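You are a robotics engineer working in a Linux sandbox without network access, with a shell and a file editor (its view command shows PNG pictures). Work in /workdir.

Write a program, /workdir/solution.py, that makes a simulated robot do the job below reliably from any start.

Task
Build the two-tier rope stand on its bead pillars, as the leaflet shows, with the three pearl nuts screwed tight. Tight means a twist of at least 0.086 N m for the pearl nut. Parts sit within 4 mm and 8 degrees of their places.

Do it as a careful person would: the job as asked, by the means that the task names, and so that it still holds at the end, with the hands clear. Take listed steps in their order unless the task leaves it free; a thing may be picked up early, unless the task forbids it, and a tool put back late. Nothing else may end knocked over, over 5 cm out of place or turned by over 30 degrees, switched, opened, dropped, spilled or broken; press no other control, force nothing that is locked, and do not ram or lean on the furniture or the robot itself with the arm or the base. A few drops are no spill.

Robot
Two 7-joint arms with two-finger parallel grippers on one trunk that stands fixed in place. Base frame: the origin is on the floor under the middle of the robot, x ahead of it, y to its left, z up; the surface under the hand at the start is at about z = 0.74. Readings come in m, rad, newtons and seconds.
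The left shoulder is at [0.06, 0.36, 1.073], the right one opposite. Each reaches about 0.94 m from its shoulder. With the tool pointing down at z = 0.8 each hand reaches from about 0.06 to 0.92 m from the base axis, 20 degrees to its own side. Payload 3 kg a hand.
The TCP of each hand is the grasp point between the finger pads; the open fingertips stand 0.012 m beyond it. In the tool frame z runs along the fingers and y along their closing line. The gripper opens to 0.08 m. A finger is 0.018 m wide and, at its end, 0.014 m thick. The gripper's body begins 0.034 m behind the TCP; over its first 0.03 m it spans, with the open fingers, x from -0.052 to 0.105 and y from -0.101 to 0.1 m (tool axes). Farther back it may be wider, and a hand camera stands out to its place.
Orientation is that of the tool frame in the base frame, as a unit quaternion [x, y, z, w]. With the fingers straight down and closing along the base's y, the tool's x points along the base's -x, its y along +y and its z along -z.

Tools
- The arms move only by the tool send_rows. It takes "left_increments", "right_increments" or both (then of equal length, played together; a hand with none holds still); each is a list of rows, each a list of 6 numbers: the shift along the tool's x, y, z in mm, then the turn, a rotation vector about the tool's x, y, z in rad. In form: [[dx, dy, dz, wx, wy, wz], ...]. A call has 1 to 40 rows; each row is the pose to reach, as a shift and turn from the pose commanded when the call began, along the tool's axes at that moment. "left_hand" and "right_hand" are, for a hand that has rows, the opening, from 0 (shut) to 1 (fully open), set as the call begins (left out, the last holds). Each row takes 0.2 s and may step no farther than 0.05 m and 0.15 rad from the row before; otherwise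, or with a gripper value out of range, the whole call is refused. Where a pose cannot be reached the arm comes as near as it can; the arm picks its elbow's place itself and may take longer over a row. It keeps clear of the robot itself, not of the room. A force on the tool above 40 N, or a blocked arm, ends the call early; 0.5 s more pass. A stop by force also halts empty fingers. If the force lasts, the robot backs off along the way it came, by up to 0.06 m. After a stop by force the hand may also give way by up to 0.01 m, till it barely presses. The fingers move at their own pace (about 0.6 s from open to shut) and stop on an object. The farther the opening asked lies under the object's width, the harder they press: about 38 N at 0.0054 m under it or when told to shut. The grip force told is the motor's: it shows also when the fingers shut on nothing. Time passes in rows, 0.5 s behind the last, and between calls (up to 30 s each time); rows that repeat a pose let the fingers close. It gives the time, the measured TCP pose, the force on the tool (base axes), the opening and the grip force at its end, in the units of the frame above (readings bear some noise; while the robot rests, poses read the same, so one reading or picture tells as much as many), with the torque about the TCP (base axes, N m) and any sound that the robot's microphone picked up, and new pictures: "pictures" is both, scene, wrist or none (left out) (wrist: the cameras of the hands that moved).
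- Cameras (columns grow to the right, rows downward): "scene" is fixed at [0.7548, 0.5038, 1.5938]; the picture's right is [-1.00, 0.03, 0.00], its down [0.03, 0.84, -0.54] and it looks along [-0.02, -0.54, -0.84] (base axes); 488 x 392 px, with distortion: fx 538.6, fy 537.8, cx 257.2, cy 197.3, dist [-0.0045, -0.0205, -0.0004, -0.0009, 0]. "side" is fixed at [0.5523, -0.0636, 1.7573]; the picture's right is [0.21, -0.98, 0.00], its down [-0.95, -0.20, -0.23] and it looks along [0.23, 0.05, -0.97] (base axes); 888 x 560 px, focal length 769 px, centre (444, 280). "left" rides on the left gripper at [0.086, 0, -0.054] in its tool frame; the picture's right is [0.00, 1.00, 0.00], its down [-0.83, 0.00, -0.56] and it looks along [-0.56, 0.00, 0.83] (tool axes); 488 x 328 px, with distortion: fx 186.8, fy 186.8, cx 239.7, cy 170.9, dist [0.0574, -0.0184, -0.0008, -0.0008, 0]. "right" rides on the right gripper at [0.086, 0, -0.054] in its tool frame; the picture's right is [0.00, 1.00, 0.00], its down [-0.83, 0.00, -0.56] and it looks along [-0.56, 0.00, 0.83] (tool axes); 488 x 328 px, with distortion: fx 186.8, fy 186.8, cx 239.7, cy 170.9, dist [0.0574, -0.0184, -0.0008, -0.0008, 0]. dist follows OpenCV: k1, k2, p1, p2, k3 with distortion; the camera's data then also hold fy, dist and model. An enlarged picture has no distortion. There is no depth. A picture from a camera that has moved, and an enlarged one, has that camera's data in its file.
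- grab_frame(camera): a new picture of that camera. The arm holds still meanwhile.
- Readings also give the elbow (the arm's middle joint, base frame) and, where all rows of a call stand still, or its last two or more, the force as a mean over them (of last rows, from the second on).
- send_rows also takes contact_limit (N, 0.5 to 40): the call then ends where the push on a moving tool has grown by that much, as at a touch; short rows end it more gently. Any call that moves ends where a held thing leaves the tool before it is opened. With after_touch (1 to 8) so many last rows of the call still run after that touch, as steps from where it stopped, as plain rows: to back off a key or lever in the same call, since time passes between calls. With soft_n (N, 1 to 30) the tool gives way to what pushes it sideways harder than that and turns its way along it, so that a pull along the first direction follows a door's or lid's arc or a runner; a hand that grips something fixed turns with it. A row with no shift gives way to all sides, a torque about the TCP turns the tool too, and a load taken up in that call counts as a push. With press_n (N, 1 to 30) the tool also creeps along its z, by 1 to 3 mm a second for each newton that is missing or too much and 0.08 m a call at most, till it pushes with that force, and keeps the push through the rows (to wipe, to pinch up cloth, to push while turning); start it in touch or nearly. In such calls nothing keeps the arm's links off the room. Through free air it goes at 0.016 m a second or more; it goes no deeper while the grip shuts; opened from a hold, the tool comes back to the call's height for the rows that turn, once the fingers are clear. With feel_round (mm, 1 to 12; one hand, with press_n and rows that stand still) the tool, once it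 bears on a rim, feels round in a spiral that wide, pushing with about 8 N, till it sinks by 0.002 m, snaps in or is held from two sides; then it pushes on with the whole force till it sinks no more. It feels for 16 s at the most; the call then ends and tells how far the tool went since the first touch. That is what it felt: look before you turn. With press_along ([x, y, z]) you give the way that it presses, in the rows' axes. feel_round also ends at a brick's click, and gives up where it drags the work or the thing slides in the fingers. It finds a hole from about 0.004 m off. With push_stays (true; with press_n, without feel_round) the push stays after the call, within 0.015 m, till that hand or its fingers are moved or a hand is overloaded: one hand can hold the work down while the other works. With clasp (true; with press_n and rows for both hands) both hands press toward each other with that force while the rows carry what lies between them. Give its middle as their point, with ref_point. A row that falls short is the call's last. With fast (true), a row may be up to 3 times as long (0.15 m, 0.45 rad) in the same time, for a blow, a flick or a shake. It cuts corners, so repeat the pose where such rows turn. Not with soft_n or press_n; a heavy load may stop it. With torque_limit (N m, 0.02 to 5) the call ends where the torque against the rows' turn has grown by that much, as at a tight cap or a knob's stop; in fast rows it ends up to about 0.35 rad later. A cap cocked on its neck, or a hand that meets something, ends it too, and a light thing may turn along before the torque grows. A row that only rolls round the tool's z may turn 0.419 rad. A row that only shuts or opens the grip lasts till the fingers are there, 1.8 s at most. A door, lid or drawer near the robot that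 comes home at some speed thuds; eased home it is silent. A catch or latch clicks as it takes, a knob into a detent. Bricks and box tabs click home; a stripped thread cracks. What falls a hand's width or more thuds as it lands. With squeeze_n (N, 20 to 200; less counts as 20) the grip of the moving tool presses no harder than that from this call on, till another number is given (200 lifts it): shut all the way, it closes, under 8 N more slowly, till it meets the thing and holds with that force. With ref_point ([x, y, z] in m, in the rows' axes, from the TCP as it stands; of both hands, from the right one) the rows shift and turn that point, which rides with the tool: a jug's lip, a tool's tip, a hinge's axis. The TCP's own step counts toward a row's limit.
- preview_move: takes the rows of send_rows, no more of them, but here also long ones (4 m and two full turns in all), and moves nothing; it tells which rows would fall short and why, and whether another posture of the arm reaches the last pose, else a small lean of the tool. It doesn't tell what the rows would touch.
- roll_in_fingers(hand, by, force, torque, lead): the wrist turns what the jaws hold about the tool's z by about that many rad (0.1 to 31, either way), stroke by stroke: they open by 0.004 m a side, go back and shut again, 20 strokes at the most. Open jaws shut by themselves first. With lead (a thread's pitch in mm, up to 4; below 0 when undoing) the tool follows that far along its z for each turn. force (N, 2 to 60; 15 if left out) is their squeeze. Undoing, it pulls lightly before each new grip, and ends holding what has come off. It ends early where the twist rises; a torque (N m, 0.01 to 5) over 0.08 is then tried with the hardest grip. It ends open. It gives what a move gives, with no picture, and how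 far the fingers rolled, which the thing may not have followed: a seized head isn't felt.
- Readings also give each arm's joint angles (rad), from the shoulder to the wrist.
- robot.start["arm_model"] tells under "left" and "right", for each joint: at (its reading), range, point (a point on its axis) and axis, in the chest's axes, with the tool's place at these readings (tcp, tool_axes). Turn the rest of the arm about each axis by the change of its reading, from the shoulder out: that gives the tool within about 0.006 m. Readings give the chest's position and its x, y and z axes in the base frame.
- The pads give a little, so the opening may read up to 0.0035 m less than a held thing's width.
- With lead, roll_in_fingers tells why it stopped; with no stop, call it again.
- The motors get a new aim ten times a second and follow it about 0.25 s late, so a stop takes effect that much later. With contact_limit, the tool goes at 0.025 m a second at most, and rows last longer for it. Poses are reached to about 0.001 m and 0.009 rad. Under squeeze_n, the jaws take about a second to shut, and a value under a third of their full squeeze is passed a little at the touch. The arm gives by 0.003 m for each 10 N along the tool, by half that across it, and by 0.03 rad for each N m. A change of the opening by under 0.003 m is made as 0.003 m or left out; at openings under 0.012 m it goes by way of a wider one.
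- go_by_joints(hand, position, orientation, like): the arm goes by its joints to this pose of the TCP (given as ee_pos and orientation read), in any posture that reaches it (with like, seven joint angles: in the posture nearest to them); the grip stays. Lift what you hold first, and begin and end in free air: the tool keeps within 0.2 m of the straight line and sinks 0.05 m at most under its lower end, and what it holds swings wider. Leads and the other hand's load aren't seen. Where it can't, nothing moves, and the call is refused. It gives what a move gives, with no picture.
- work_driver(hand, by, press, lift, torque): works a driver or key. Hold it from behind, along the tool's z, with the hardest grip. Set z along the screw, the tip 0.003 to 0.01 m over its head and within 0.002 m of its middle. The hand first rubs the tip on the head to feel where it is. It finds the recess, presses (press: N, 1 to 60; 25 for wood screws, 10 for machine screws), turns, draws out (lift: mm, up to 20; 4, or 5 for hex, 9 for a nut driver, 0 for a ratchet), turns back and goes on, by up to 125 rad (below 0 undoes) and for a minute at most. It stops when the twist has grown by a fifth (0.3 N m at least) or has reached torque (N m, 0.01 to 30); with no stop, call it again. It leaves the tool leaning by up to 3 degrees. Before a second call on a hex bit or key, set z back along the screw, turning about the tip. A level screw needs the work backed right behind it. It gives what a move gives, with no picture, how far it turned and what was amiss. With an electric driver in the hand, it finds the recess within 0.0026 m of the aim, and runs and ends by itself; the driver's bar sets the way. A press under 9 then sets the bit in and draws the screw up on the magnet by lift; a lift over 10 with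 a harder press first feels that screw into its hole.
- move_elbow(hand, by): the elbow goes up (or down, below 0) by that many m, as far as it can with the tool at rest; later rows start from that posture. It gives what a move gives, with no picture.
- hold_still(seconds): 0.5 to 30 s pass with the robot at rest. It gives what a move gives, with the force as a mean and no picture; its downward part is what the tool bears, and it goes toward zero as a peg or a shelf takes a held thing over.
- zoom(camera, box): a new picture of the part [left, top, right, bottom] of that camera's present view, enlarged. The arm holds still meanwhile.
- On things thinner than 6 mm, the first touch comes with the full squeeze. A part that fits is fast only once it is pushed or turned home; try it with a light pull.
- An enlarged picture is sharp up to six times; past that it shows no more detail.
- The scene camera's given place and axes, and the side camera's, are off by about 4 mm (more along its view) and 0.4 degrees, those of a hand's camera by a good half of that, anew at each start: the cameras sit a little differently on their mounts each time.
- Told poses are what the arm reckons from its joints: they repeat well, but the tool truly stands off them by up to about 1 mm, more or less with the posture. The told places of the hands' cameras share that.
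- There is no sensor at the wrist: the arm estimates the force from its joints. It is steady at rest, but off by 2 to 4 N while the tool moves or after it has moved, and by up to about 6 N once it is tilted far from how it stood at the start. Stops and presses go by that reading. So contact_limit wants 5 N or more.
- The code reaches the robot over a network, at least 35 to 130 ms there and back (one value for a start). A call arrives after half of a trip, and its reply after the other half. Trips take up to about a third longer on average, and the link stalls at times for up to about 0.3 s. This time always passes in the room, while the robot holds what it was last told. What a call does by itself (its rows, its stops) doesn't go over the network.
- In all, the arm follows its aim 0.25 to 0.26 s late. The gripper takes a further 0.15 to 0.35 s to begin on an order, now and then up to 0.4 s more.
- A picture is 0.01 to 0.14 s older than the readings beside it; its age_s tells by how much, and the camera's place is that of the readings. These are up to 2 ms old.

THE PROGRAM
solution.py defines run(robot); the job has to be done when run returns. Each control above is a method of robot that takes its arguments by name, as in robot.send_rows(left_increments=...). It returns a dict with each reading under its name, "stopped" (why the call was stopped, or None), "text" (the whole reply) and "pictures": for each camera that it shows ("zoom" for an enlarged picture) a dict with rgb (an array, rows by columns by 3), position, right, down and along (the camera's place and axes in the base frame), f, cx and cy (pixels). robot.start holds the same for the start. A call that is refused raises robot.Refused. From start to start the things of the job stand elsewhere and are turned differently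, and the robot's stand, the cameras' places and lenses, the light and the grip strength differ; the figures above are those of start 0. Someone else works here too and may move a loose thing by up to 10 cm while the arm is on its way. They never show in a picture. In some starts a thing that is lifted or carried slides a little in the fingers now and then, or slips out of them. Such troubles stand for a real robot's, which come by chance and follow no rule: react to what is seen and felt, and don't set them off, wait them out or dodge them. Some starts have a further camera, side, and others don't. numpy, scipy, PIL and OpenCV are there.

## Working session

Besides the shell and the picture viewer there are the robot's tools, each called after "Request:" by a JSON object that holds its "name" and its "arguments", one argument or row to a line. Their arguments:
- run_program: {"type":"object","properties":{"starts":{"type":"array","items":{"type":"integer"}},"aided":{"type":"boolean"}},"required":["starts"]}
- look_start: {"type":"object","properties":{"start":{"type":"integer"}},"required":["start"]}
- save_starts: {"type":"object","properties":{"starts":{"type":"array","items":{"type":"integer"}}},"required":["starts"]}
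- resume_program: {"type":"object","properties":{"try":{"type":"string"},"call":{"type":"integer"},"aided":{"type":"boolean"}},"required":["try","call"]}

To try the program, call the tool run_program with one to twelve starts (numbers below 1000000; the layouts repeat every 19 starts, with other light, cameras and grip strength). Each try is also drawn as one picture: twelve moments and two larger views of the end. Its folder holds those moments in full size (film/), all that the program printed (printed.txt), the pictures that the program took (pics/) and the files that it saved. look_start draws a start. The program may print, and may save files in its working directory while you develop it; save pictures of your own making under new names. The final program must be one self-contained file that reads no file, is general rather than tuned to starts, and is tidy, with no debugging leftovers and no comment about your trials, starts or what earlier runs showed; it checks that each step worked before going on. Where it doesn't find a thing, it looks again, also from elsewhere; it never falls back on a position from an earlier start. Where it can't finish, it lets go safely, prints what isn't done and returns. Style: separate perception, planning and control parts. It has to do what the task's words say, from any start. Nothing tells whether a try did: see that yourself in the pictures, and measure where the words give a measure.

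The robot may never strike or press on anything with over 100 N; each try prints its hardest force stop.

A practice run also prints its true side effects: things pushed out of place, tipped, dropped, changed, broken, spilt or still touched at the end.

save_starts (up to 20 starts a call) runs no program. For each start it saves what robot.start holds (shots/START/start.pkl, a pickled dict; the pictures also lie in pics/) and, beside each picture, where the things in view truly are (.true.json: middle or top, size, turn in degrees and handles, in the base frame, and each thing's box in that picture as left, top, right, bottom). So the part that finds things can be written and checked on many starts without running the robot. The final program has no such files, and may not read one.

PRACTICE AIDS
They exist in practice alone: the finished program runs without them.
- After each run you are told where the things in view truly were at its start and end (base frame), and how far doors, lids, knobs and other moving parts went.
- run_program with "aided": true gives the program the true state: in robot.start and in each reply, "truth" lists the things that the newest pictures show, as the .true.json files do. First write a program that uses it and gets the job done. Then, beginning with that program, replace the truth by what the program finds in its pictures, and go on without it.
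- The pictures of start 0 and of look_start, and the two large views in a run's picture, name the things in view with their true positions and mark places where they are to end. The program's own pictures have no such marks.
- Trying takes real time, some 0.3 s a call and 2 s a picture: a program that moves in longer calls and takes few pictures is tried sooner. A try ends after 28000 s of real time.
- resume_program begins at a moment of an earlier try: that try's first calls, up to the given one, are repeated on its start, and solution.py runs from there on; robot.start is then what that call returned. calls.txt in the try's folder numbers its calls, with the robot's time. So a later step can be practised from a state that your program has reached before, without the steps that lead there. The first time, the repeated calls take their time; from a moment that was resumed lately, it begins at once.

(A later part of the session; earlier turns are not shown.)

Request:
{"name": "run_program", "arguments": {
  "starts": [108,110,113,114,115,116,117,118,119,120,121,122],
  "aided": true
}}

```text
start 108: the program ran to its end; ended at 837 s after 636 calls; force stops 0; side effects: none; picture: runs/024_start108/film.png
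truly, at the start (base frame, m): large rope tray middle [0.8, -0.05, 0.801], turned -90.0 degrees; small rope tray middle [0.82, -0.265, 0.76], turned -90.0 degrees; pillar bead middle [0.865, 0.11, 0.762], turned -90.0 degrees; pillar bead middle [0.795, 0.18, 0.762], turned -90.0 degrees; pillar bead middle [0.725, 0.25, 0.762], turned -90.0 degrees; pillar pearl middle [0.795, 0.11, 0.762], turned -90.0 degrees; pillar pearl middle [0.725, 0.18, 0.762], turned -90.0 degrees; pillar pearl middle [0.865, 0.25, 0.762], turned -90.0 degrees; pillar bead middle [0.725, 0.11, 0.762], turned -90.0 degrees; pillar bead middle [0.865, 0.18, 0.762], turned -90.0 degrees; pillar bead middle [0.795, 0.25, 0.762], turned -90.0 degrees; pearl nut middle [0.685, -0.2, 0.767], turned -90.0 degrees; pearl nut middle [0.685, -0.275, 0.767], turned -90.0 degrees; pearl nut middle [0.685, -0.35, 0.767], turned -90.0 degrees; brown work board middle [0.755, -0.05, 0.744], turned -90.0 degrees
truly, at the end (base frame, m): large rope tray middle [0.798, -0.045, 0.801], turned -86.0 degrees; small rope tray middle [0.798, -0.045, 0.848], turned -86.0 degrees; pillar bead middle [0.842, -0.041, 0.824], turned -87.0 degrees; pillar bead middle [0.779, -0.085, 0.824], turned -85.0 degrees; pillar bead middle [0.779, -0.084, 0.772], turned -83.0 degrees; pillar pearl middle [0.773, -0.008, 0.798], turned -86.0 degrees; pillar pearl middle [0.778, -0.084, 0.798], turned -85.0 degrees; pillar pearl middle [0.842, -0.042, 0.798], turned -85.0 degrees; pillar bead middle [0.773, -0.008, 0.772], turned -86.0 degrees; pillar bead middle [0.773, -0.008, 0.824], turned -86.0 degrees; pillar bead middle [0.842, -0.042, 0.772], turned -85.0 degrees; pearl nut middle [0.779, -0.084, 0.861], turned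 -108.0 degrees; pearl nut middle [0.842, -0.042, 0.861], turned -115.0 degrees; pearl nut middle [0.773, -0.008, 0.861], turned -110.0 degrees; brown work board middle [0.755, -0.05, 0.744], turned -90.0 degrees
The stand is built; its nuts took 0.22, 0.24, 0.36 N m.

start 110: the program ran to its end; ended at 844 s after 647 calls; force stops 0; side effects: none; picture: runs/024_start110/film.png
truly, at the start (base frame, m): large rope tray middle [0.8, -0.05, 0.801], turned -90.0 degrees; small rope tray middle [0.82, -0.265, 0.76], turned -90.0 degrees; pillar bead middle [0.865, 0.11, 0.762], turned -90.0 degrees; pillar bead middle [0.795, 0.18, 0.762], turned -90.0 degrees; pillar bead middle [0.725, 0.25, 0.762], turned -90.0 degrees; pillar pearl middle [0.795, 0.11, 0.762], turned -90.0 degrees; pillar pearl middle [0.725, 0.18, 0.762], turned -90.0 degrees; pillar pearl middle [0.865, 0.25, 0.762], turned -90.0 degrees; pillar bead middle [0.725, 0.11, 0.762], turned -90.0 degrees; pillar bead middle [0.865, 0.18, 0.762], turned -90.0 degrees; pillar bead middle [0.795, 0.25, 0.762], turned -90.0 degrees; pearl nut middle [0.685, -0.2, 0.767], turned -90.0 degrees; pearl nut middle [0.685, -0.275, 0.767], turned -90.0 degrees; pearl nut middle [0.685, -0.35, 0.767], turned -90.0 degrees; brown work board middle [0.755, -0.05, 0.744], turned -90.0 degrees
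truly, at the end (base frame, m): large rope tray middle [0.798, -0.047, 0.801], turned -87.0 degrees; small rope tray middle [0.798, -0.048, 0.848], turned -87.0 degrees; pillar bead middle [0.842, -0.045, 0.824], turned -94.0 degrees; pillar bead middle [0.778, -0.087, 0.824], turned -89.0 degrees; pillar bead middle [0.779, -0.086, 0.772], turned -80.0 degrees; pillar pearl middle [0.773, -0.011, 0.798], turned -90.0 degrees; pillar pearl middle [0.779, -0.087, 0.798], turned -88.0 degrees; pillar pearl middle [0.842, -0.044, 0.798], turned -84.0 degrees; pillar bead middle [0.842, -0.045, 0.772], turned -88.0 degrees; pillar bead middle [0.773, -0.01, 0.824], turned -81.0 degrees; pillar bead middle [0.773, -0.01, 0.772], turned -81.0 degrees; pearl nut middle [0.778, -0.087, 0.861], turned -112.0 degrees; pearl nut middle [0.842, -0.045, 0.861], turned -106.0 degrees; pearl nut middle [0.774, -0.01, 0.861], turned -107.0 degrees; brown work board middle [0.755, -0.05, 0.744], turned -90.0 degrees
Setback: the blue bead is not where it was.
Setback: the blue bead slipped out of the fingers.
The stand is built; its nuts took 0.26, 0.27, 0.16 N m.

start 113: the program ran to its end; ended at 774 s after 635 calls; force stops 0; side effects: none; picture: runs/024_start113/film.png
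truly, at the start (base frame, m): large rope tray middle [0.795, -0.054, 0.801], turned -90.0 degrees; small rope tray middle [0.813, -0.269, 0.76], turned -90.0 degrees; pillar bead middle [0.861, 0.105, 0.762], turned -90.0 degrees; pillar bead middle [0.791, 0.176, 0.762], turned -90.0 degrees; pillar bead middle [0.722, 0.246, 0.762], turned -90.0 degrees; pillar pearl middle [0.791, 0.106, 0.762], turned -90.0 degrees; pillar pearl middle [0.721, 0.176, 0.762], turned -90.0 degrees; pillar pearl middle [0.862, 0.245, 0.762], turned -90.0 degrees; pillar bead middle [0.721, 0.106, 0.762], turned -90.0 degrees; pillar bead middle [0.861, 0.175, 0.762], turned -90.0 degrees; pillar bead middle [0.792, 0.246, 0.762], turned -90.0 degrees; pearl nut middle [0.679, -0.204, 0.767], turned -90.0 degrees; pearl nut middle [0.678, -0.279, 0.767], turned -90.0 degrees; pearl nut middle [0.678, -0.354, 0.767], turned -90.0 degrees; brown work board middle [0.75, -0.054, 0.744], turned -90.0 degrees
truly, at the end (base frame, m): large rope tray middle [0.794, -0.051, 0.801], turned -87.0 degrees; small rope tray middle [0.793, -0.051, 0.848], turned -87.0 degrees; pillar bead middle [0.838, -0.049, 0.824], turned -87.0 degrees; pillar bead middle [0.774, -0.09, 0.824], turned -86.0 degrees; pillar bead middle [0.773, -0.09, 0.772], turned -87.0 degrees; pillar pearl middle [0.77, -0.013, 0.798], turned -91.0 degrees; pillar pearl middle [0.774, -0.09, 0.798], turned -84.0 degrees; pillar pearl middle [0.837, -0.049, 0.798], turned -81.0 degrees; pillar bead middle [0.77, -0.014, 0.772], turned -86.0 degrees; pillar bead middle [0.77, -0.014, 0.824], turned -86.0 degrees; pillar bead middle [0.838, -0.048, 0.772], turned -84.0 degrees; pearl nut middle [0.774, -0.09, 0.861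], turned -113.0 degrees; pearl nut middle [0.838, -0.049, 0.861], turned -114.0 degrees; pearl nut middle [0.77, -0.014, 0.861], turned -108.0 degrees; brown work board middle [0.75, -0.054, 0.744], turned -90.0 degrees
The stand is built; its nuts took 0.14, 0.23, 0.25 N m.

start 114: the program ran to its end; ended at 939 s after 717 calls; force stops 0; side effects: none; picture: runs/024_start114/film.png
truly, at the start (base frame, m): large rope tray middle [0.8, -0.05, 0.801], turned -90.0 degrees; small rope tray middle [0.82, -0.265, 0.76], turned -90.0 degrees; pillar bead middle [0.865, 0.11, 0.762], turned -90.0 degrees; pillar bead middle [0.795, 0.18, 0.762], turned -90.0 degrees; pillar bead middle [0.725, 0.25, 0.762], turned -90.0 degrees; pillar pearl middle [0.795, 0.11, 0.762], turned -90.0 degrees; pillar pearl middle [0.725, 0.18, 0.762], turned -90.0 degrees; pillar pearl middle [0.865, 0.25, 0.762], turned -90.0 degrees; pillar bead middle [0.725, 0.11, 0.762], turned -90.0 degrees; pillar bead middle [0.865, 0.18, 0.762], turned -90.0 degrees; pillar bead middle [0.795, 0.25, 0.762], turned -90.0 degrees; pearl nut middle [0.685, -0.2, 0.767], turned -90.0 degrees; pearl nut middle [0.685, -0.275, 0.767], turned -90.0 degrees; pearl nut middle [0.685, -0.35, 0.767], turned -90.0 degrees; brown work board middle [0.755, -0.05, 0.744], turned -90.0 degrees
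truly, at the end (base frame, m): large rope tray middle [0.799, -0.046, 0.801], turned -87.0 degrees; small rope tray middle [0.799, -0.047, 0.848], turned -87.0 degrees; pillar bead middle [0.774, -0.01, 0.824], turned -86.0 degrees; pillar bead middle [0.779, -0.086, 0.824], turned -87.0 degrees; pillar bead middle [0.779, -0.086, 0.772], turned -87.0 degrees; pillar pearl middle [0.775, -0.009, 0.798], turned -88.0 degrees; pillar pearl middle [0.779, -0.085, 0.798], turned -87.0 degrees; pillar pearl middle [0.843, -0.044, 0.798], turned -87.0 degrees; pillar bead middle [0.775, -0.01, 0.772], turned -87.0 degrees; pillar bead middle [0.842, -0.043, 0.824], turned -87.0 degrees; pillar bead middle [0.842, -0.044, 0.772], turned -87.0 degrees; pearl nut middle [0.779, -0.086, 0.861], turned -134.0 degrees; pearl nut middle [0.843, -0.044, 0.861], turned -118.0 degrees; pearl nut middle [0.775, -0.01, 0.861], turned -113.0 degrees; brown work board middle [0.755, -0.05, 0.744], turned -90.0 degrees
Setback: there is no room to take the blue bead this way.
Setback: the nut is not tight yet.
Setback: the right hand did not get there: it fell short.
Setback: the nut is not tight yet.
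The stand is built; its nuts took 0.23, 0.22, 0.15 N m.

start 115: the program ran to its end; ended at 783 s after 636 calls; force stops 0; side effects: none; picture: runs/024_start115/film.png
truly, at the start (base frame, m): large rope tray middle [0.8, -0.05, 0.801], turned -90.0 degrees; small rope tray middle [0.82, -0.265, 0.76], turned -90.0 degrees; pillar bead middle [0.865, 0.11, 0.762], turned -90.0 degrees; pillar bead middle [0.795, 0.18, 0.762], turned -90.0 degrees; pillar bead middle [0.725, 0.25, 0.762], turned -90.0 degrees; pillar pearl middle [0.795, 0.11, 0.762], turned -90.0 degrees; pillar pearl middle [0.725, 0.18, 0.762], turned -90.0 degrees; pillar pearl middle [0.865, 0.25, 0.762], turned -90.0 degrees; pillar bead middle [0.725, 0.11, 0.762], turned -90.0 degrees; pillar bead middle [0.865, 0.18, 0.762], turned -90.0 degrees; pillar bead middle [0.795, 0.25, 0.762], turned -90.0 degrees; pearl nut middle [0.685, -0.2, 0.767], turned -90.0 degrees; pearl nut middle [0.685, -0.275, 0.767], turned -90.0 degrees; pearl nut middle [0.685, -0.35, 0.767], turned -90.0 degrees; brown work board middle [0.755, -0.05, 0.744], turned -90.0 degrees
truly, at the end (base frame, m): large rope tray middle [0.799, -0.046, 0.801], turned -87.0 degrees; small rope tray middle [0.799, -0.046, 0.848], turned -87.0 degrees; pillar bead middle [0.842, -0.043, 0.824], turned -88.0 degrees; pillar bead middle [0.779, -0.086, 0.824], turned -87.0 degrees; pillar bead middle [0.779, -0.085, 0.772], turned -80.0 degrees; pillar pearl middle [0.774, -0.009, 0.798], turned -86.0 degrees; pillar pearl middle [0.779, -0.086, 0.798], turned -92.0 degrees; pillar pearl middle [0.843, -0.044, 0.798], turned -87.0 degrees; pillar bead middle [0.842, -0.043, 0.772],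 turned -88.0 degrees; pillar bead middle [0.774, -0.01, 0.824], turned -86.0 degrees; pillar bead middle [0.775, -0.009, 0.772], turned -87.0 degrees; pearl nut middle [0.779, -0.085, 0.861], turned -117.0 degrees; pearl nut middle [0.843, -0.043, 0.861], turned -116.0 degrees; pearl nut middle [0.775, -0.009, 0.861], turned -115.0 degrees; brown work board middle [0.755, -0.05, 0.744], turned -90.0 degrees
The stand is built; its nuts took 0.31, 0.27, 0.46 N m.

start 116: the program ran to its end; ended at 771 s after 614 calls; force stops 0; side effects: none; picture: runs/024_start116/film.png
truly, at the start (base frame, m): large rope tray middle [0.804, -0.062, 0.801], turned -90.0 degrees; small rope tray middle [0.824, -0.277, 0.76], turned -90.0 degrees; pillar bead middle [0.868, 0.098, 0.762], turned -90.0 degrees; pillar bead middle [0.798, 0.168, 0.762], turned -90.0 degrees; pillar bead middle [0.727, 0.237, 0.762], turned -90.0 degrees; pillar pearl middle [0.798, 0.098, 0.762], turned -90.0 degrees; pillar pearl middle [0.728, 0.167, 0.762], turned -90.0 degrees; pillar pearl middle [0.867, 0.238, 0.762], turned -90.0 degrees; pillar bead middle [0.728, 0.097, 0.762], turned -90.0 degrees; pillar bead middle [0.868, 0.168, 0.762], turned -90.0 degrees; pillar bead middle [0.797, 0.238, 0.762], turned -90.0 degrees; pearl nut middle [0.689, -0.213, 0.767], turned -90.0 degrees; pearl nut middle [0.689, -0.288, 0.767], turned -90.0 degrees; pearl nut middle [0.69, -0.363, 0.767], turned -90.0 degrees; brown work board middle [0.759, -0.063, 0.744], turned -90.0 degrees
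truly, at the end (base frame, m): large rope tray middle [0.673, -0.037, 0.801], turned -91.0 degrees; small rope tray middle [0.672, -0.038, 0.848], turned -91.0 degrees; pillar bead middle [0.717, -0.037, 0.824], turned -90.0 degrees; pillar bead middle [0.651, -0.075, 0.824], turned -90.0 degrees; pillar bead middle [0.65, -0.074, 0.772], turned -90.0 degrees; pillar pearl middle [0.651, 0.002, 0.798], turned -90.0 degrees; pillar pearl middle [0.651, -0.074, 0.798], turned -80.0 degrees; pillar pearl middle [0.717, -0.037, 0.798], turned -90.0 degrees; pillar bead middle [0.716, -0.037, 0.772], turned -90.0 degrees; pillar bead middle [0.651, 0.002, 0.824], turned -91.0 degrees; pillar bead middle [0.651, 0.001, 0.772], turned -90.0 degrees; pearl nut middle [0.65, -0.074, 0.861], turned -120.0 degrees; pearl nut middle [0.717, -0.037, 0.861], turned -128.0 degrees; pearl nut middle [0.651, 0.002, 0.861], turned -115.0 degrees; brown work board middle [0.759, -0.063, 0.744], turned -90.0 degrees
Setback: the pearl bead is not where it was.
Setback: there is no room to take the blue bead this way.
The stand is built; its nuts took 0.40, 0.34, 0.43 N m.

start 117: the program ran to its end; ended at 987 s after 773 calls; force stops 1, the hardest at 40 N; side effects: none; picture: runs/024_start117/film.png
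truly, at the start (base frame, m): large rope tray middle [0.8, -0.05, 0.801], turned -90.0 degrees; small rope tray middle [0.82, -0.265, 0.76], turned -90.0 degrees; pillar bead middle [0.865, 0.11, 0.762], turned -90.0 degrees; pillar bead middle [0.795, 0.18, 0.762], turned -90.0 degrees; pillar bead middle [0.725, 0.25, 0.762], turned -90.0 degrees; pillar pearl middle [0.795, 0.11, 0.762], turned -90.0 degrees; pillar pearl middle [0.725, 0.18, 0.762], turned -90.0 degrees; pillar pearl middle [0.865, 0.25, 0.762], turned -90.0 degrees; pillar bead middle [0.725, 0.11, 0.762], turned -90.0 degrees; pillar bead middle [0.865, 0.18, 0.762], turned -90.0 degrees; pillar bead middle [0.795, 0.25, 0.762], turned -90.0 degrees; pearl nut middle [0.685, -0.2, 0.767], turned -90.0 degrees; pearl nut middle [0.685, -0.275, 0.767], turned -90.0 degrees; pearl nut middle [0.685, -0.35, 0.767], turned -90.0 degrees; brown work board middle [0.755, -0.05, 0.744], turned -90.0 degrees
truly, at the end (base frame, m): large rope tray middle [0.799, -0.047, 0.801], turned -87.0 degrees; small rope tray middle [0.799, -0.048, 0.848], turned -87.0 degrees; pillar bead middle [0.842, -0.045, 0.824], turned -90.0 degrees; pillar bead middle [0.779, -0.086, 0.824], turned -87.0 degrees; pillar bead middle [0.778, -0.086, 0.772], turned -87.0 degrees; pillar pearl middle [0.775, -0.01, 0.798], turned -87.0 degrees; pillar pearl middle [0.779, -0.087, 0.798], turned -87.0 degrees; pillar pearl middle [0.844, -0.045, 0.798], turned -89.0 degrees; pillar bead middle [0.775, -0.009, 0.772], turned -88.0 degrees; pillar bead middle [0.775, -0.01, 0.824], turned -84.0 degrees; pillar bead middle [0.843, -0.045, 0.772], turned -87.0 degrees; pearl nut middle [0.779, -0.086, 0.861], turned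 19.0 degrees; pearl nut middle [0.843, -0.045, 0.861], turned -99.0 degrees; pearl nut middle [0.775, -0.01, 0.861], turned -107.0 degrees; brown work board middle [0.755, -0.05, 0.744], turned -90.0 degrees
Setback: the nut slipped out of the fingers.
Setback: the nut slipped out of the fingers.
Setback: the nut is not tight yet.
The stand is built; its nuts took 0.22, 0.23, 0.22 N m.

start 118: the program ran to its end; ended at 890 s after 686 calls; force stops 0; side effects: none; picture: runs/024_start118/film.png
truly, at the start (base frame, m): large rope tray middle [0.8, -0.05, 0.801], turned -90.0 degrees; small rope tray middle [0.82, -0.265, 0.76], turned -90.0 degrees; pillar bead middle [0.865, 0.11, 0.762], turned -90.0 degrees; pillar bead middle [0.795, 0.18, 0.762], turned -90.0 degrees; pillar bead middle [0.725, 0.25, 0.762], turned -90.0 degrees; pillar pearl middle [0.795, 0.11, 0.762], turned -90.0 degrees; pillar pearl middle [0.725, 0.18, 0.762], turned -90.0 degrees; pillar pearl middle [0.865, 0.25, 0.762], turned -90.0 degrees; pillar bead middle [0.725, 0.11, 0.762], turned -90.0 degrees; pillar bead middle [0.865, 0.18, 0.762], turned -90.0 degrees; pillar bead middle [0.795, 0.25, 0.762], turned -90.0 degrees; pearl nut middle [0.685, -0.2, 0.767], turned -90.0 degrees; pearl nut middle [0.685, -0.275, 0.767], turned -90.0 degrees; pearl nut middle [0.685, -0.35, 0.767], turned -90.0 degrees; brown work board middle [0.755, -0.05, 0.744], turned -90.0 degrees
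truly, at the end (base frame, m): large rope tray middle [0.798, -0.045, 0.801], turned -87.0 degrees; small rope tray middle [0.798, -0.046, 0.848], turned -87.0 degrees; pillar bead middle [0.842, -0.043, 0.824], turned -87.0 degrees; pillar bead middle [0.778, -0.085, 0.824], turned -80.0 degrees; pillar bead middle [0.778, -0.085, 0.772], turned -87.0 degrees; pillar pearl middle [0.773, -0.009, 0.798], turned -81.0 degrees; pillar pearl middle [0.778, -0.085, 0.798], turned -87.0 degrees; pillar pearl middle [0.842, -0.044, 0.798], turned -82.0 degrees; pillar bead middle [0.774, -0.009, 0.772], turned -86.0 degrees; pillar bead middle [0.773, -0.009, 0.824], turned -85.0 degrees; pillar bead middle [0.842, -0.043, 0.772], turned -87.0 degrees; pearl nut middle [0.779, -0.085, 0.861], turned -112.0 degrees; pearl nut middle [0.842, -0.043, 0.861], turned -108.0 degrees; pearl nut middle [0.774, -0.009, 0.861], turned -108.0 degrees; brown work board middle [0.755, -0.05, 0.744], turned -90.0 degrees
Setback: the blue bead slipped out of the fingers.
Setback: the nut is not tight yet.
The stand is built; its nuts took 0.23, 0.31, 0.27 N m.

start 119: the program ran to its end; ended at 808 s after 634 calls; force stops 0; side effects: none; picture: runs/024_start119/film.png
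truly, at the start (base frame, m): large rope tray middle [0.787, -0.062, 0.801], turned -90.0 degrees; small rope tray middle [0.807, -0.277, 0.76], turned -90.0 degrees; pillar bead middle [0.852, 0.098, 0.762], turned -90.0 degrees; pillar bead middle [0.782, 0.168, 0.762], turned -90.0 degrees; pillar bead middle [0.712, 0.238, 0.762], turned -90.0 degrees; pillar pearl middle [0.782, 0.098, 0.762], turned -90.0 degrees; pillar pearl middle [0.712, 0.168, 0.762], turned -90.0 degrees; pillar pearl middle [0.852, 0.238, 0.762], turned -90.0 degrees; pillar bead middle [0.712, 0.098, 0.762], turned -90.0 degrees; pillar bead middle [0.852, 0.168, 0.762], turned -90.0 degrees; pillar bead middle [0.782, 0.238, 0.762], turned -90.0 degrees; pearl nut middle [0.672, -0.212, 0.767], turned -90.0 degrees; pearl nut middle [0.672, -0.287, 0.767], turned -90.0 degrees; pearl nut middle [0.672, -0.362, 0.767], turned -90.0 degrees; brown work board middle [0.742, -0.062, 0.744], turned -90.0 degrees
truly, at the end (base frame, m): large rope tray middle [0.783, -0.066, 0.801], turned -86.0 degrees; small rope tray middle [0.783, -0.066, 0.848], turned -87.0 degrees; pillar bead middle [0.827, -0.062, 0.824], turned -87.0 degrees; pillar bead middle [0.764, -0.106, 0.824], turned -86.0 degrees; pillar bead middle [0.763, -0.105, 0.772], turned -86.0 degrees; pillar pearl middle [0.758, -0.029, 0.798], turned -88.0 degrees; pillar pearl middle [0.764, -0.106, 0.798], turned -87.0 degrees; pillar pearl middle [0.827, -0.063, 0.798], turned -79.0 degrees; pillar bead middle [0.759, -0.029, 0.772], turned -87.0 degrees; pillar bead middle [0.758, -0.03, 0.824], turned -86.0 degrees; pillar bead middle [0.827, -0.063, 0.772], turned -84.0 degrees; pearl nut middle [0.764, -0.105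, 0.861], turned -112.0 degrees; pearl nut middle [0.827, -0.063, 0.861], turned -104.0 degrees; pearl nut middle [0.758, -0.029, 0.861], turned -110.0 degrees; brown work board middle [0.742, -0.062, 0.744], turned -90.0 degrees
The stand is built; its nuts took 0.24, 0.24, 0.25 N m.

start 120: the program ran to its end; ended at 817 s after 636 calls; force stops 0; side effects: none; picture: runs/024_start120/film.png
truly, at the start (base frame, m): large rope tray middle [0.789, -0.059, 0.801], turned -89.0 degrees; small rope tray middle [0.812, -0.274, 0.76], turned -89.0 degrees; pillar bead middle [0.851, 0.102, 0.762], turned -89.0 degrees; pillar bead middle [0.78, 0.171, 0.762], turned -89.0 degrees; pillar bead middle [0.709, 0.24, 0.762], turned -89.0 degrees; pillar pearl middle [0.781, 0.101, 0.762], turned -89.0 degrees; pillar pearl middle [0.71, 0.17, 0.762], turned -89.0 degrees; pillar pearl middle [0.849, 0.242, 0.762], turned -89.0 degrees; pillar bead middle [0.711, 0.1, 0.762], turned -89.0 degrees; pillar bead middle [0.85, 0.172, 0.762], turned -89.0 degrees; pillar bead middle [0.779, 0.241, 0.762], turned -89.0 degrees; pearl nut middle [0.676, -0.211, 0.767], turned -89.0 degrees; pearl nut middle [0.677, -0.286, 0.767], turned -89.0 degrees; pearl nut middle [0.678, -0.361, 0.767], turned -89.0 degrees; brown work board middle [0.744, -0.06, 0.744], turned -89.0 degrees
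truly, at the end (base frame, m): large rope tray middle [0.789, -0.055, 0.801], turned -86.0 degrees; small rope tray middle [0.788, -0.055, 0.848], turned -86.0 degrees; pillar bead middle [0.833, -0.052, 0.824], turned -85.0 degrees; pillar bead middle [0.77, -0.095, 0.824], turned -84.0 degrees; pillar bead middle [0.769, -0.095, 0.772], turned -83.0 degrees; pillar pearl middle [0.764, -0.018, 0.798], turned -85.0 degrees; pillar pearl middle [0.769, -0.094, 0.798], turned -65.0 degrees; pillar pearl middle [0.832, -0.052, 0.798], turned -84.0 degrees; pillar bead middle [0.764, -0.019, 0.772], turned -85.0 degrees; pillar bead middle [0.764, -0.019, 0.824], turned -86.0 degrees; pillar bead middle [0.832, -0.052, 0.772], turned -84.0 degrees; pearl nut middle [0.769, -0.094, 0.861], turned -110.0 degrees; pearl nut middle [0.832, -0.051, 0.861], turned -121.0 degrees; pearl nut middle [0.764, -0.018, 0.861], turned -110.0 degrees; brown work board middle [0.744, -0.059, 0.744], turned -89.0 degrees
The stand is built; its nuts took 0.46, 0.43, 0.23 N m.

start 121: the program ran to its end; ended at 829 s after 636 calls; force stops 0; side effects: none; picture: runs/024_start121/film.png
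truly, at the start (base frame, m): large rope tray middle [0.8, -0.05, 0.801], turned -90.0 degrees; small rope tray middle [0.82, -0.265, 0.76], turned -90.0 degrees; pillar bead middle [0.865, 0.11, 0.762], turned -90.0 degrees; pillar bead middle [0.795, 0.18, 0.762], turned -90.0 degrees; pillar bead middle [0.725, 0.25, 0.762], turned -90.0 degrees; pillar pearl middle [0.795, 0.11, 0.762], turned -90.0 degrees; pillar pearl middle [0.725, 0.18, 0.762], turned -90.0 degrees; pillar pearl middle [0.865, 0.25, 0.762], turned -90.0 degrees; pillar bead middle [0.725, 0.11, 0.762], turned -90.0 degrees; pillar bead middle [0.865, 0.18, 0.762], turned -90.0 degrees; pillar bead middle [0.795, 0.25, 0.762], turned -90.0 degrees; pearl nut middle [0.685, -0.2, 0.767], turned -90.0 degrees; pearl nut middle [0.685, -0.275, 0.767], turned -90.0 degrees; pearl nut middle [0.685, -0.35, 0.767], turned -90.0 degrees
truly, at the end (base frame, m): large rope tray middle [0.798, -0.046, 0.801], turned -86.0 degrees; small rope tray middle [0.798, -0.047, 0.848], turned -87.0 degrees; pillar bead middle [0.842, -0.043, 0.824], turned -87.0 degrees; pillar bead middle [0.779, -0.086, 0.824], turned -86.0 degrees; pillar bead middle [0.779, -0.086, 0.772], turned -86.0 degrees; pillar pearl middle [0.774, -0.01, 0.798], turned -83.0 degrees; pillar pearl middle [0.779, -0.085, 0.798], turned -87.0 degrees; pillar pearl middle [0.843, -0.043, 0.798], turned -84.0 degrees; pillar bead middle [0.774, -0.01, 0.772], turned -86.0 degrees; pillar bead middle [0.774, -0.01, 0.824], turned -86.0 degrees; pillar bead middle [0.842, -0.044, 0.772], turned -86.0 degrees; pearl nut middle [0.779, -0.085, 0.861], turned -112.0 degrees; pearl nut middle [0.842, -0.043, 0.861], turned -103.0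 degrees; pearl nut middle [0.774, -0.009, 0.861], turned -108.0 degrees; brown work board middle [0.755, -0.05, 0.744], turned -90.0 degrees
The stand is built; its nuts took 0.23, 0.17, 0.22 N m.

start 122: the program ran to its end; ended at 803 s after 644 calls; force stops 0; side effects: none; picture: runs/024_start122/film.png
truly, at the start (base frame, m): large rope tray middle [0.8, -0.05, 0.801], turned -90.0 degrees; small rope tray middle [0.82, -0.265, 0.76], turned -90.0 degrees; pillar bead middle [0.865, 0.11, 0.762], turned -90.0 degrees; pillar bead middle [0.795, 0.18, 0.762], turned -90.0 degrees; pillar bead middle [0.725, 0.25, 0.762], turned -90.0 degrees; pillar pearl middle [0.795, 0.11, 0.762], turned -90.0 degrees; pillar pearl middle [0.725, 0.18, 0.762], turned -90.0 degrees; pillar pearl middle [0.865, 0.25, 0.762], turned -90.0 degrees; pillar bead middle [0.725, 0.11, 0.762], turned -90.0 degrees; pillar bead middle [0.865, 0.18, 0.762], turned -90.0 degrees; pillar bead middle [0.795, 0.25, 0.762], turned -90.0 degrees; pearl nut middle [0.685, -0.2, 0.767], turned -90.0 degrees; pearl nut middle [0.685, -0.275, 0.767], turned -90.0 degrees; pearl nut middle [0.685, -0.35, 0.767], turned -90.0 degrees; brown work board middle [0.755, -0.05, 0.744], turned -90.0 degrees
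truly, at the end (base frame, m): large rope tray middle [0.799, -0.048, 0.801], turned -87.0 degrees; small rope tray middle [0.799, -0.048, 0.848], turned -87.0 degrees; pillar bead middle [0.843, -0.045, 0.824], turned -88.0 degrees; pillar bead middle [0.779, -0.086, 0.824], turned -88.0 degrees; pillar bead middle [0.779, -0.086, 0.772], turned -86.0 degrees; pillar pearl middle [0.775, -0.011, 0.798], turned -88.0 degrees; pillar pearl middle [0.778, -0.087, 0.798], turned -88.0 degrees; pillar pearl middle [0.842, -0.045, 0.798], turned -82.0 degrees; pillar bead middle [0.775, -0.01, 0.772], turned -88.0 degrees; pillar bead middle [0.774, -0.011, 0.824], turned -87.0 degrees; pillar bead middle [0.843, -0.045, 0.772], turned -88.0 degrees; pearl nut middle [0.779, -0.087, 0.861], turned -112.0 degrees; pearl nut middle [0.843, -0.045, 0.861], turned -110.0 degrees; pearl nut middle [0.775, -0.011, 0.861], turned -112.0 degrees; brown work board middle [0.755, -0.05, 0.744], turned -90.0 degrees
The stand is built; its nuts took 0.26, 0.22, 0.45 N m.
```

```bash
cd /workdir/runs && ls 024_start117; grep -n "slide_stand" -A14 024_start115/log.txt | cut -c1-190 | grep -v "recognise" | head -70
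```

```text
calls.txt
film
film.png
log.txt
pics
printed.txt
rec.pkl
solution.py
32:[40] > 34 slide_stand large [ 0.6967 -0.0267  0.7487] tilt 0
33-[44]    35 21.3 r [0.7116, -0.0512, 0.8876] w 0.0266 0.1 f [1.5, -0.2, 1.2] tz -0.11 q [0.2, 0.8, 0.4, 1.4, -0.3, 1.0, -1.0] {'right_hand': 0.325} 
34-[46]     ~ 37 fit_stand large [ 0.8001 -0.0494  0.7487] tilt 0 share 0.7 ERR [ 0.1  0.6 -0.3] tilt 0/0 dyaw -0.1
35-[46]     ~ 37 fit_stand large [ 0.8001 -0.0494  0.7487] tilt 0 share 0.7 ERR [ 0.1  0.6 -0.3] tilt 0/0 dyaw -0.1
36-[49]    38 24.5 r [0.7106, -0.0495, 0.8123] w 0.0266 0.1 f [1.6, -0.2, 1.0] tz -0.18 q [0.2, 0.9, 0.3, 1.4, -0.3, 0.9, -0.9] {} 
37-[51]    39 26.5 r [0.7114, -0.049, 0.7779] w 0.0266 0.0 f [1.9, 0.3, -0.2] tz -0.1 q [0.2, 1.0, 0.3, 1.4, -0.3, 0.8, -0.9] {'contact_limit': 6.0} 
38-[54]    40 27.8 r [0.7113, -0.0492, 0.7777] w 0.0065 26.3 f [1.6, -0.3, 0.0] tz -0.27 q [0.2, 1.0, 0.3, 1.4, -0.3, 0.8, -0.9] {'squeeze_n': 25.0, 'right_hand': 0.0} 
39-[68]    41 30.6 r [0.6078, -0.0266, 0.7781] w 0.0065 25.8 f [2.4, -0.3, -0.3] tz -0.24 q [0.2, 0.8, 0.3, 1.8, -0.4, 0.6, -0.8] {} 
40-[75]    42 32.4 r [0.6079, -0.0267, 0.7781] w 0.0256 0.0 f [2.7, 0.7, -0.6] tz -0.1 q [0.2, 0.8, 0.3, 1.8, -0.4, 0.6, -0.8] {'right_hand': 0.325} 
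41-[76]    43 33.7 r [0.6072, -0.0273, 0.8876] w 0.0256 0.1 f [1.4, 1.3, 0.8] tz -0.1 q [0.2, 0.5, 0.4, 1.9, -0.3, 0.8, -0.8] {} 
42-[79]     ~ 45 fit_stand large [ 0.6966 -0.0261  0.7486] tilt 0 share 0.72 ERR [-0.4 -0.1 -0.4] tilt 0/0 dyaw -0.2
43-[79]     ~ 45 fit_stand large [ 0.6966 -0.0261  0.7486] tilt 0 share 0.72 ERR [-0.4 -0.1 -0.4] tilt 0/0 dyaw -0.1
44-[80] > 45 put_on 2
45-[80] > 45 pick_up left blue [0.7251 0.2497 0.7628] tilt 0 [  0.7251   0.2497   0.7678 -10.      -0.       0.    ]
46-[86]    46 39.3 r [0.5203, -0.3303, 0.9794] w 0.0256 0.0 f [1.0, 1.2, 0.6] tz -0.14 q [-0.1, -0.1, 0.1, 2.5, 0.0, 0.8, 0.0] {} 
--
535:[1951] > 595 slide_stand large [ 0.8001 -0.0494  0.7487] tilt 0
536-[1953]    596 734.6 r [0.6059, -0.0095, 0.967] w 0.0241 0.0 f [2.0, -0.5, 0.7] tz -0.04 q [0.5, 0.4, 0.0, 1.8, -0.0, 1.0, -0.7] {'right_hand': 0.3} 
537-[1954]     ~ 598 fit_stand large [ 0.6789 -0.0273  0.7486] tilt 0 share 0.76 ERR [-0.1  0.7 -0.4] tilt 0/0 dyaw 0.4
538-[1954]     ~ 598 fit_stand large [ 0.6789 -0.0273  0.7486] tilt 0 share 0.76 ERR [-0.1  0.7 -0.4] tilt 0/0 dyaw 0.3
540-[1958]    600 738.1 r [0.6062, -0.0082, 0.8926] w 0.0241 0.0 f [1.8, -1.5, 0.1] tz -0.06 q [0.5, 0.5, 0.1, 1.8, -0.0, 0.8, -0.7] {} 
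541-[1959]    601 740.1 r [0.6066, -0.0079, 0.8572] w 0.0241 0.1 f [1.2, -1.1, -0.2] tz -0.12 q [0.5, 0.6, 0.1, 1.8, -0.0, 0.7, -0.7] {'contact_limit': 6.0} 
542-[1966]    602 741.6 r [0.606, -0.0077, 0.8574] w 0.0047 26.1 f [2.3, 0.2, 0.1] tz 0.04 q [0.5, 0.6, 0.1, 1.8, -0.0, 0.7, -0.7] {'squeeze_n': 60.0, 'right_hand': 0.0} 
543-[1985]    603 744.8 r [0.7276, -0.0301, 0.8573] w 0.0047 26.3 f [-1.0, 0.5, -0.4] tz -0.09 q [0.4, 0.9, 0.0, 1.3, -0.0, 1.0, -0.8] {} 
544-[1988]    604 746.1 r [0.7276, -0.0302, 0.8574] w 0.0238 0.1 f [-0.2, -0.5, -0.4] tz -0.01 q [0.4, 0.9, 0.0, 1.3, -0.0, 1.0, -0.8] {'right_hand': 0.3} 
545-[1989]    605 747.5 r [0.7275, -0.031, 0.967] w 0.0238 0.1 f [2.7, 0.9, 1.5] tz -0.15 q [0.4, 0.7, 0.1, 1.3, -0.0, 1.2, -0.8] {} 
546-[1991]     ~ 607 fit_stand large [ 0.7986 -0.0543  0.7487] tilt 0 share 0.73 ERR [ 0.6  0.7 -0.3] tilt 0/0 dyaw 0.6
547-[1991]     ~ 607 fit_stand large [ 0.7986 -0.0543  0.7487] tilt 0 share 0.73 ERR [ 0.6  0.7 -0.3] tilt 0/0 dyaw 0.3
549:[1992] > 608 slide_stand large [ 0.8001 -0.0494  0.7487] tilt 0
550-[1994]    609 750.8 r [0.7276, -0.0312, 0.9677] w 0.0238 0.0 f [2.7, 0.3, 2.5] tz -0.09 q [0.4, 0.7, 0.0, 1.3, -0.0, 1.2, -0.8] {'right_hand': 0.3} 
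551-[1995]     ~ 611 fit_stand large [ 0.7985 -0.0543  0.7485] tilt 0 share 0.72 ERR [ 0.5  0.7 -0.5] tilt 0/0 dyaw 0.3
552-[1995]     ~ 611 fit_stand large [ 0.7985 -0.0543  0.7485] tilt 0 share 0.72 ERR [ 0.5  0.7 -0.5] tilt 0/0 dyaw 0.2
553-[1997]    612 754.0 r [0.7273, -0.0301, 0.8922] w 0.0238 0.1 f [0.6, 1.8, 2.3] tz -0.21 q [0.4, 0.8, 0.0, 1.3, -0.0, 1.0, -0.8] {} 
554-[1999]    613 755.9 r [0.7274, -0.0297, 0.857] w 0.0238 0.1 f [1.2, 0.7, 2.0] tz -0.17 q [0.4, 0.9, 0.0, 1.3, -0.0, 1.0, -0.8] {'contact_limit': 6.0} 
555-[2004]    614 757.3 r [0.7274, -0.0294, 0.8571] w 0.0047 25.9 f [0.5, 2.6, 2.2] tz 0.11 q [0.4, 0.9, 0.0, 1.3, -0.0, 1.0, -0.8] {'squeeze_n': 60.0, 'right_hand': 0.0} 
556-[2009]    615 758.0 r [0.7279, -0.0311, 0.857] w 0.0047 26.0 f [2.0, -2.5, 2.4] tz -0.39 q [0.4, 0.9, 0.0, 1.3, -0.0, 1.0, -0.8] {} 
557-[2013]    616 759.4 r [0.7277, -0.0303, 0.8569] w 0.0238 0.0 f [2.2, 0.3, 0.1] tz -0.17 q [0.4, 0.9, 0.0, 1.3, -0.0, 1.0, -0.8] {'right_hand': 0.3} 
558-[2014]    617 760.8 r [0.7273, -0.03, 0.9669] w 0.0238 0.1 f [2.6, -0.5, 0.7] tz 0.0 q [0.4, 0.7, 0.0, 1.3, -0.0, 1.2, -0.8] {} 
559-[2016]     ~ 619 fit_stand large [ 0.7984 -0.0564  0.7485] tilt 0 share 0.71 ERR [ 0.4  0.6 -0.5] tilt 0/0 dyaw 1.0
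560-[2016]     ~ 619 fit_stand large [ 0.7984 -0.0564  0.7486] tilt 0 share 0.72 ERR [ 0.4  0.6 -0.4] tilt 0/0 dyaw 0.5
562:[2018] > 620 slide_stand large [ 0.8001 -0.0494  0.7487] tilt 0
563-[2019]    621 764.7 r [0.7244, -0.0702, 0.9681] w 0.0238 0.2 f [1.5, -1.5, 1.4] tz -0.2 q [0.3, 0.7, 0.1, 1.4, -0.1, 1.1, -1.3] {'right_hand': 0.3} 
564-[2021]     ~ 623 fit_stand large [ 0.7982 -0.0561  0.7484] tilt 0 share 0.73 ERR [ 0.2  0.9 -0.6] tilt 0/0 dyaw 0.5
565-[2021]     ~ 623 fit_stand large [ 0.7982 -0.0561  0.7484] tilt 0 share 0.73 ERR [ 0.2  0.9 -0.6] tilt 0/0 dyaw 0.5
567-[2024]    625 768.5 r [0.7247, -0.0698, 0.8928] w 0.0238 0.0 f [0.4, -0.4, 1.6] tz 0.01 q [0.3, 0.7, 0.1, 1.4, -0.1, 1.0, -1.3] {} 
568-[2026]    626 770.5 r [0.7245, -0.0701, 0.8576] w 0.0238 0.1 f [0.7, 0.9, 1.4] tz -0.11 q [0.3, 0.8, 0.1, 1.4, -0.1, 0.9, -1.3] {'contact_limit': 6.0} 
569-[2032]    627 771.8 r [0.7249, -0.0705, 0.8576] w 0.0047 26.4 f [2.6, -1.4, 1.0] tz -0.14 q [0.3, 0.8, 0.1, 1.4, -0.1, 0.9, -1.3] {'squeeze_n': 60.0, 'right_hand': 0.0} 
570-[2037]    628 772.6 r [0.7279, -0.0681, 0.8577] w 0.0047 25.7 f [1.9, 0.5, 2.2] tz -0.31 q [0.3, 0.8, 0.1, 1.4, -0.1, 0.9, -1.4] {} 
571-[2041]    629 773.9 r [0.728, -0.0685, 0.8577] w 0.0238 0.0 f [2.3, 1.2, 2.1] tz -0.21 q [0.3, 0.8, 0.1, 1.4, -0.1, 0.9, -1.4] {'right_hand': 0.3} 
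572-[2043]    630 775.3 r [0.7277, -0.0689, 0.967] w 0.0238 0.0 f [0.3, 0.5, 0.4] tz -0.17 q [0.3, 0.7, 0.1, 1.4, -0.1, 1.1, -1.4] {} 
573-[2044]     ~ 632 fit_stand large [ 0.7991 -0.0448  0.7482] tilt 0 share 0.77 ERR [ 0.1  1.2 -0.8] tilt 0/0 dyaw -0.2
574-[2044]     ~ 632 fit_stand large [ 0.7991 -0.0448  0.7481] tilt 0 share 0.77 ERR [ 0.1  1.2 -0.9] tilt 0/0 dyaw 0.2
```

```bash
cd /workdir/runs && grep -n "PRINT\|> \|recognise" 024_start116/log.txt | cut -c1-170 | sed -n 14,75p
```

```text
30:[39]     ~ 33 recognise [ 0.6914 -0.2163  0.765 ] nut [ 0.6901 -0.2136  0.7704] tilt 0 ERR [ 1.1 -0.6 -1.6] tilt 0/0
31:[39]     ~ 34 recognise [ 0.6928 -0.37    0.765 ] nut [ 0.691  -0.3654  0.7695] tilt 0 ERR [ 1.  -2.4 -2.5] tilt 0/0
32:[39] > 34 slide_stand large [ 0.6919 -0.0355  0.7496] tilt 0
44:[87] > 45 put_on 2
45:[88] > 45 pick_up left blue [0.7276 0.237  0.7638] tilt 0 [  0.7276   0.237    0.7688 -10.      -0.       0.    ]
63:[139] > 66 put_on 1
64:[140] > 66 pick_up left blue [0.7981 0.2376 0.7626] tilt 0 [  0.7981   0.2376   0.7676 -10.      -0.       0.    ]
81:[186] > 86 put_on 0
82:[186] > 86 pick_up left blue [0.7282 0.0973 0.7635] tilt 0 [  0.7282   0.0973   0.7685 -60.      -0.       0.    ]
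99:[230] > 106 put_on 2
100:[230] > 106 pick_up left pearl [0.728  0.1671 0.763 ] tilt 0 [  0.728    0.1671   0.768  -20.      -0.       0.    ]
103:[242]     ~ 111 recognise [0.7605 0.2336 0.765 ] pearl [0.7612 0.2336 0.7633] tilt 0 ERR [ 0.2 -0.4  1.3] tilt 0/0
104:[242] PRINT Setback: the pearl bead is not where it was.
105:[242] > 111 get_clear
108:[247] > 113 survey
109:[247] > 113 put_on 2
110:[248] > 113 pick_up left pearl [0.7612 0.2336 0.7633] tilt 0 [  0.7612   0.2336   0.7683 -10.      -0.       0.    ]
127:[294] > 133 put_on 1
128:[294] > 133 pick_up left pearl [0.7988 0.0971 0.7624] tilt 0 [  0.7988   0.0971   0.7674 -20.      -0.       0.    ]
145:[335] > 153 put_on 0
146:[335] > 153 pick_up left pearl [0.8679 0.2376 0.7632] tilt 0 [  0.8668   0.2378   0.7682 -10.      12.      -0.    ]
163:[384] > 173 put_on 2
164:[385] > 173 pick_up left blue [0.7979 0.1674 0.7634] tilt 0 [  0.7979   0.1674   0.7684 -10.      -0.       0.    ]
181:[424] > 193 put_on 1
182:[424] > 193 pick_up left blue [0.8675 0.1676 0.7639] tilt 0 [   0.8659    0.1671    0.769  -160.      -18.        0.    ]
185:[433] PRINT Setback: there is no room to take the blue bead this way.
186:[433] > 197 get_clear
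189:[437] > 199 survey
190:[437] > 199 put_on 1
191:[437] > 199 pick_up left blue [0.8682 0.1679 0.7636] tilt 0 [   0.8666    0.1685    0.7687 -200.      -18.        0.    ]
208:[470] > 219 put_on 0
209:[470] > 219 pick_up left blue [0.8682 0.0976 0.7633] tilt 0 [  0.866    0.0984   0.7684 -20.      25.       0.    ]
227:[515] > 240 put_on 0
228:[516] > 240 pick_up right small [ 0.8252 -0.2779  0.749 ] tilt 0 [ 0.8254 -0.3529  0.77    0.     -0.      0.    ]
244:[557] > 259 put_on 1
245:[558] > 259 pick_up right nut [ 0.691  -0.3654  0.7695] tilt 0 [ 0.691  -0.3654  0.7745 -0.     -0.      0.    ]
263:[634] > 280 screw_nut 1
320:[1042] > 350 nip_up right 1
332:[1153] > 361 put_on 0
333:[1153] > 361 pick_up right nut [ 0.6906 -0.2893  0.77  ] tilt 0 [ 0.6906 -0.2893  0.775  10.     -0.      0.    ]
336:[1160]     ~ 366 recognise [ 0.7575 -0.0444  0.7741] nut [ 0.749  -0.0487  0.7765] tilt 96 ERR [ 87.1 -58.6 -84. ] tilt 96/0
352:[1194] > 383 screw_nut 0
409:[1415] > 453 nip_up right 0
421:[1511] > 464 put_on 2
422:[1511] > 464 pick_up right nut [ 0.6901 -0.2136  0.7704] tilt 0 [ 0.6901 -0.2136  0.7754 40.     -0.      0.    ]
445:[1560] > 490 screw_nut 2
502:[1783] > 560 nip_up right 2
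514:[1862] > 571 tighten_nut 0
528:[1906] > 584 tighten_nut 1
542:[1951] > 597 tighten_nut 2
556:[1991] > 610 finish
557:[1991] > 610 get_clear
562:[1996] PRINT The stand is built; its nuts took 0.40, 0.34, 0.43 N m.
```

```bash
cd /workdir/runs && awk 'f||/pick_up right nut/{f=1;print}' 024_start117/log.txt | grep -n "PRINT\|> \|recognise\|stopped\|force" | cut -c1-260 | head -50
```

```text
1:[538] > 246 pick_up right nut [ 0.6863 -0.3511  0.7703] tilt 0 [ 0.6863 -0.3511  0.7753  0.     -0.      0.    ]
14:[575]    261 292.8 r [0.6767, 0.016, 0.8767] w 0.0244 23.0 f [1.1, -1.4, 0.0] tz 0.21 q [0.4, 0.8, 0.2, 1.5, -0.1, 0.9, 0.6] {'contact_limit': 6.0} stopped in row 2 (right hand): the force on the tool changed by as much as was asked; the commanded pose now 
19:[621] > 267 screw_nut 1
76:[1047] > 337 nip_up right 1
88:[1158] > 348 put_on 0
89:[1158] > 348 pick_up right nut [ 0.6863 -0.2759  0.7698] tilt 0 [ 0.6863 -0.2759  0.7748 10.     -0.      0.    ]
92:[1165]     ~ 353 recognise [ 0.7666 -0.0355  0.7743] None None
103:[1185]    364 434.6 r [0.7367, -0.0197, 0.8759] w 0.0241 22.6 f [0.4, -0.8, 0.5] tz 0.25 q [0.4, 0.9, 0.0, 1.2, -0.0, 1.0, 0.3] {'contact_limit': 6.0} stopped in row 2 (right hand): the force on the tool changed by as much as was asked; the commanded pose 
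108:[1196] > 370 screw_nut 0
165:[1411] > 440 nip_up right 0
176:[1478] > 450 put_on 2
177:[1479] > 450 pick_up right nut [ 0.686  -0.2003  0.7698] tilt 0 [ 0.686  -0.2003  0.7748 40.     -0.      0.    ]
184:[1498]    459 565.7 r [0.6628, -0.0616, 0.9184] w 0.0 16.3 f [1.7, -1.7, -0.5] tz -0.14 q [0.4, 0.5, 0.0, 1.7, -0.0, 0.9, -0.2] {} stopped in row 10 (right hand): the held thing left the tool; the commanded pose is now the measured one
185:[1498] PRINT Setback: the nut slipped out of the fingers.
186:[1498] > 459 get_clear
189:[1501] > 461 survey
193:[1509]     ~ 469 recognise [ 0.612  -0.1912  0.764 ] nut [ 0.6137 -0.1906  0.7607] tilt 89 ERR [ 0.5 -0.4 -1.4] tilt 89/87
194:[1509] > 469 put_on 2
195:[1512] > 469 pick_up right nut [ 0.6137 -0.1906  0.7607] tilt 89 [ 0.6137 -0.1906  0.7657 34.     -0.      0.    ]
202:[1526] > 477 set_down right
207:[1537] > 481 get_clear
210:[1540] > 483 survey
212:[1544]     ~ 487 recognise [ 0.7562 -0.271   0.764 ] nut [ 0.7537 -0.272   0.7608] tilt 88 ERR [-1.3 -0.  -1.4] tilt 88/87
213:[1544] > 487 put_on 2
214:[1545] > 487 pick_up right nut [ 0.7537 -0.272   0.7608] tilt 88 [ 0.7527 -0.272   0.7659 -0.     12.      0.    ]
222:[1565] > 496 set_down right
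227:[1577] > 500 get_clear
230:[1580] > 502 survey
232:[1583]     ~ 506 recognise [ 0.753  -0.2797  0.764 ] nut [ 0.7525 -0.281   0.77  ] tilt 0 ERR [ 0.5 -0.  -2. ] tilt 0/0
233:[1585]     ~ 507 recognise [ 0.6433 -0.0584  0.858 ] None None
234:[1585] > 507 put_on 2
235:[1585] > 507 pick_up right nut [ 0.7525 -0.281   0.77  ] tilt 0 [ 0.7525 -0.281   0.775  40.     -0.      0.    ]
238:[1596]     ~ 512 recognise [0.7743 0.0346 0.764 ] None None
243:[1610]    517 650.1 r [0.7018, -0.1536, 0.9187] w 0.0 15.3 f [1.0, -2.0, 0.5] tz -0.02 q [0.2, 0.5, 0.1, 1.7, -0.1, 0.9, 0.0] {} heard: thud|stopped in row 10 (right hand): the held thing left the tool; the commanded pose is now the measured one
244:[1610] PRINT Setback: the nut slipped out of the fingers.
245:[1610] > 517 get_clear
248:[1612] > 519 survey
250:[1615]     ~ 523 recognise [ 0.6951 -0.1547  0.764 ] nut [ 0.6953 -0.1526  0.7619] tilt 87 ERR [ 0.4  0.9 -0.3] tilt 87/87
251:[1615] > 523 put_on 2
252:[1616] > 523 pick_up right nut [ 0.6953 -0.1526  0.7619] tilt 87 [  0.6958  -0.1536   0.767  115.      12.       0.    ]
255:[1624]     ~ 528 recognise [0.5814 0.0041 0.764 ] None None
256:[1625]     ~ 529 recognise [ 0.7599 -0.0036  0.774 ] None None
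261:[1635] > 533 set_down right
266:[1644] > 537 get_clear
269:[1647] > 539 survey
270:[1651]     ~ 542 recognise [ 0.7548 -0.3035  0.764 ] nut [ 0.7537 -0.3036  0.7611] tilt 89 ERR [-2.3  0.4 -1. ] tilt 89/87
271:[1653]     ~ 543 recognise [ 0.6389 -0.0602  0.858 ] None None
272:[1653] > 543 put_on 2
273:[1654] > 543 pick_up right nut [ 0.7537 -0.3036  0.7611] tilt 89 [ 0.7527 -0.3036  0.7662 -0.     12.      0.    ]
281:[1677] > 552 set_down right
```

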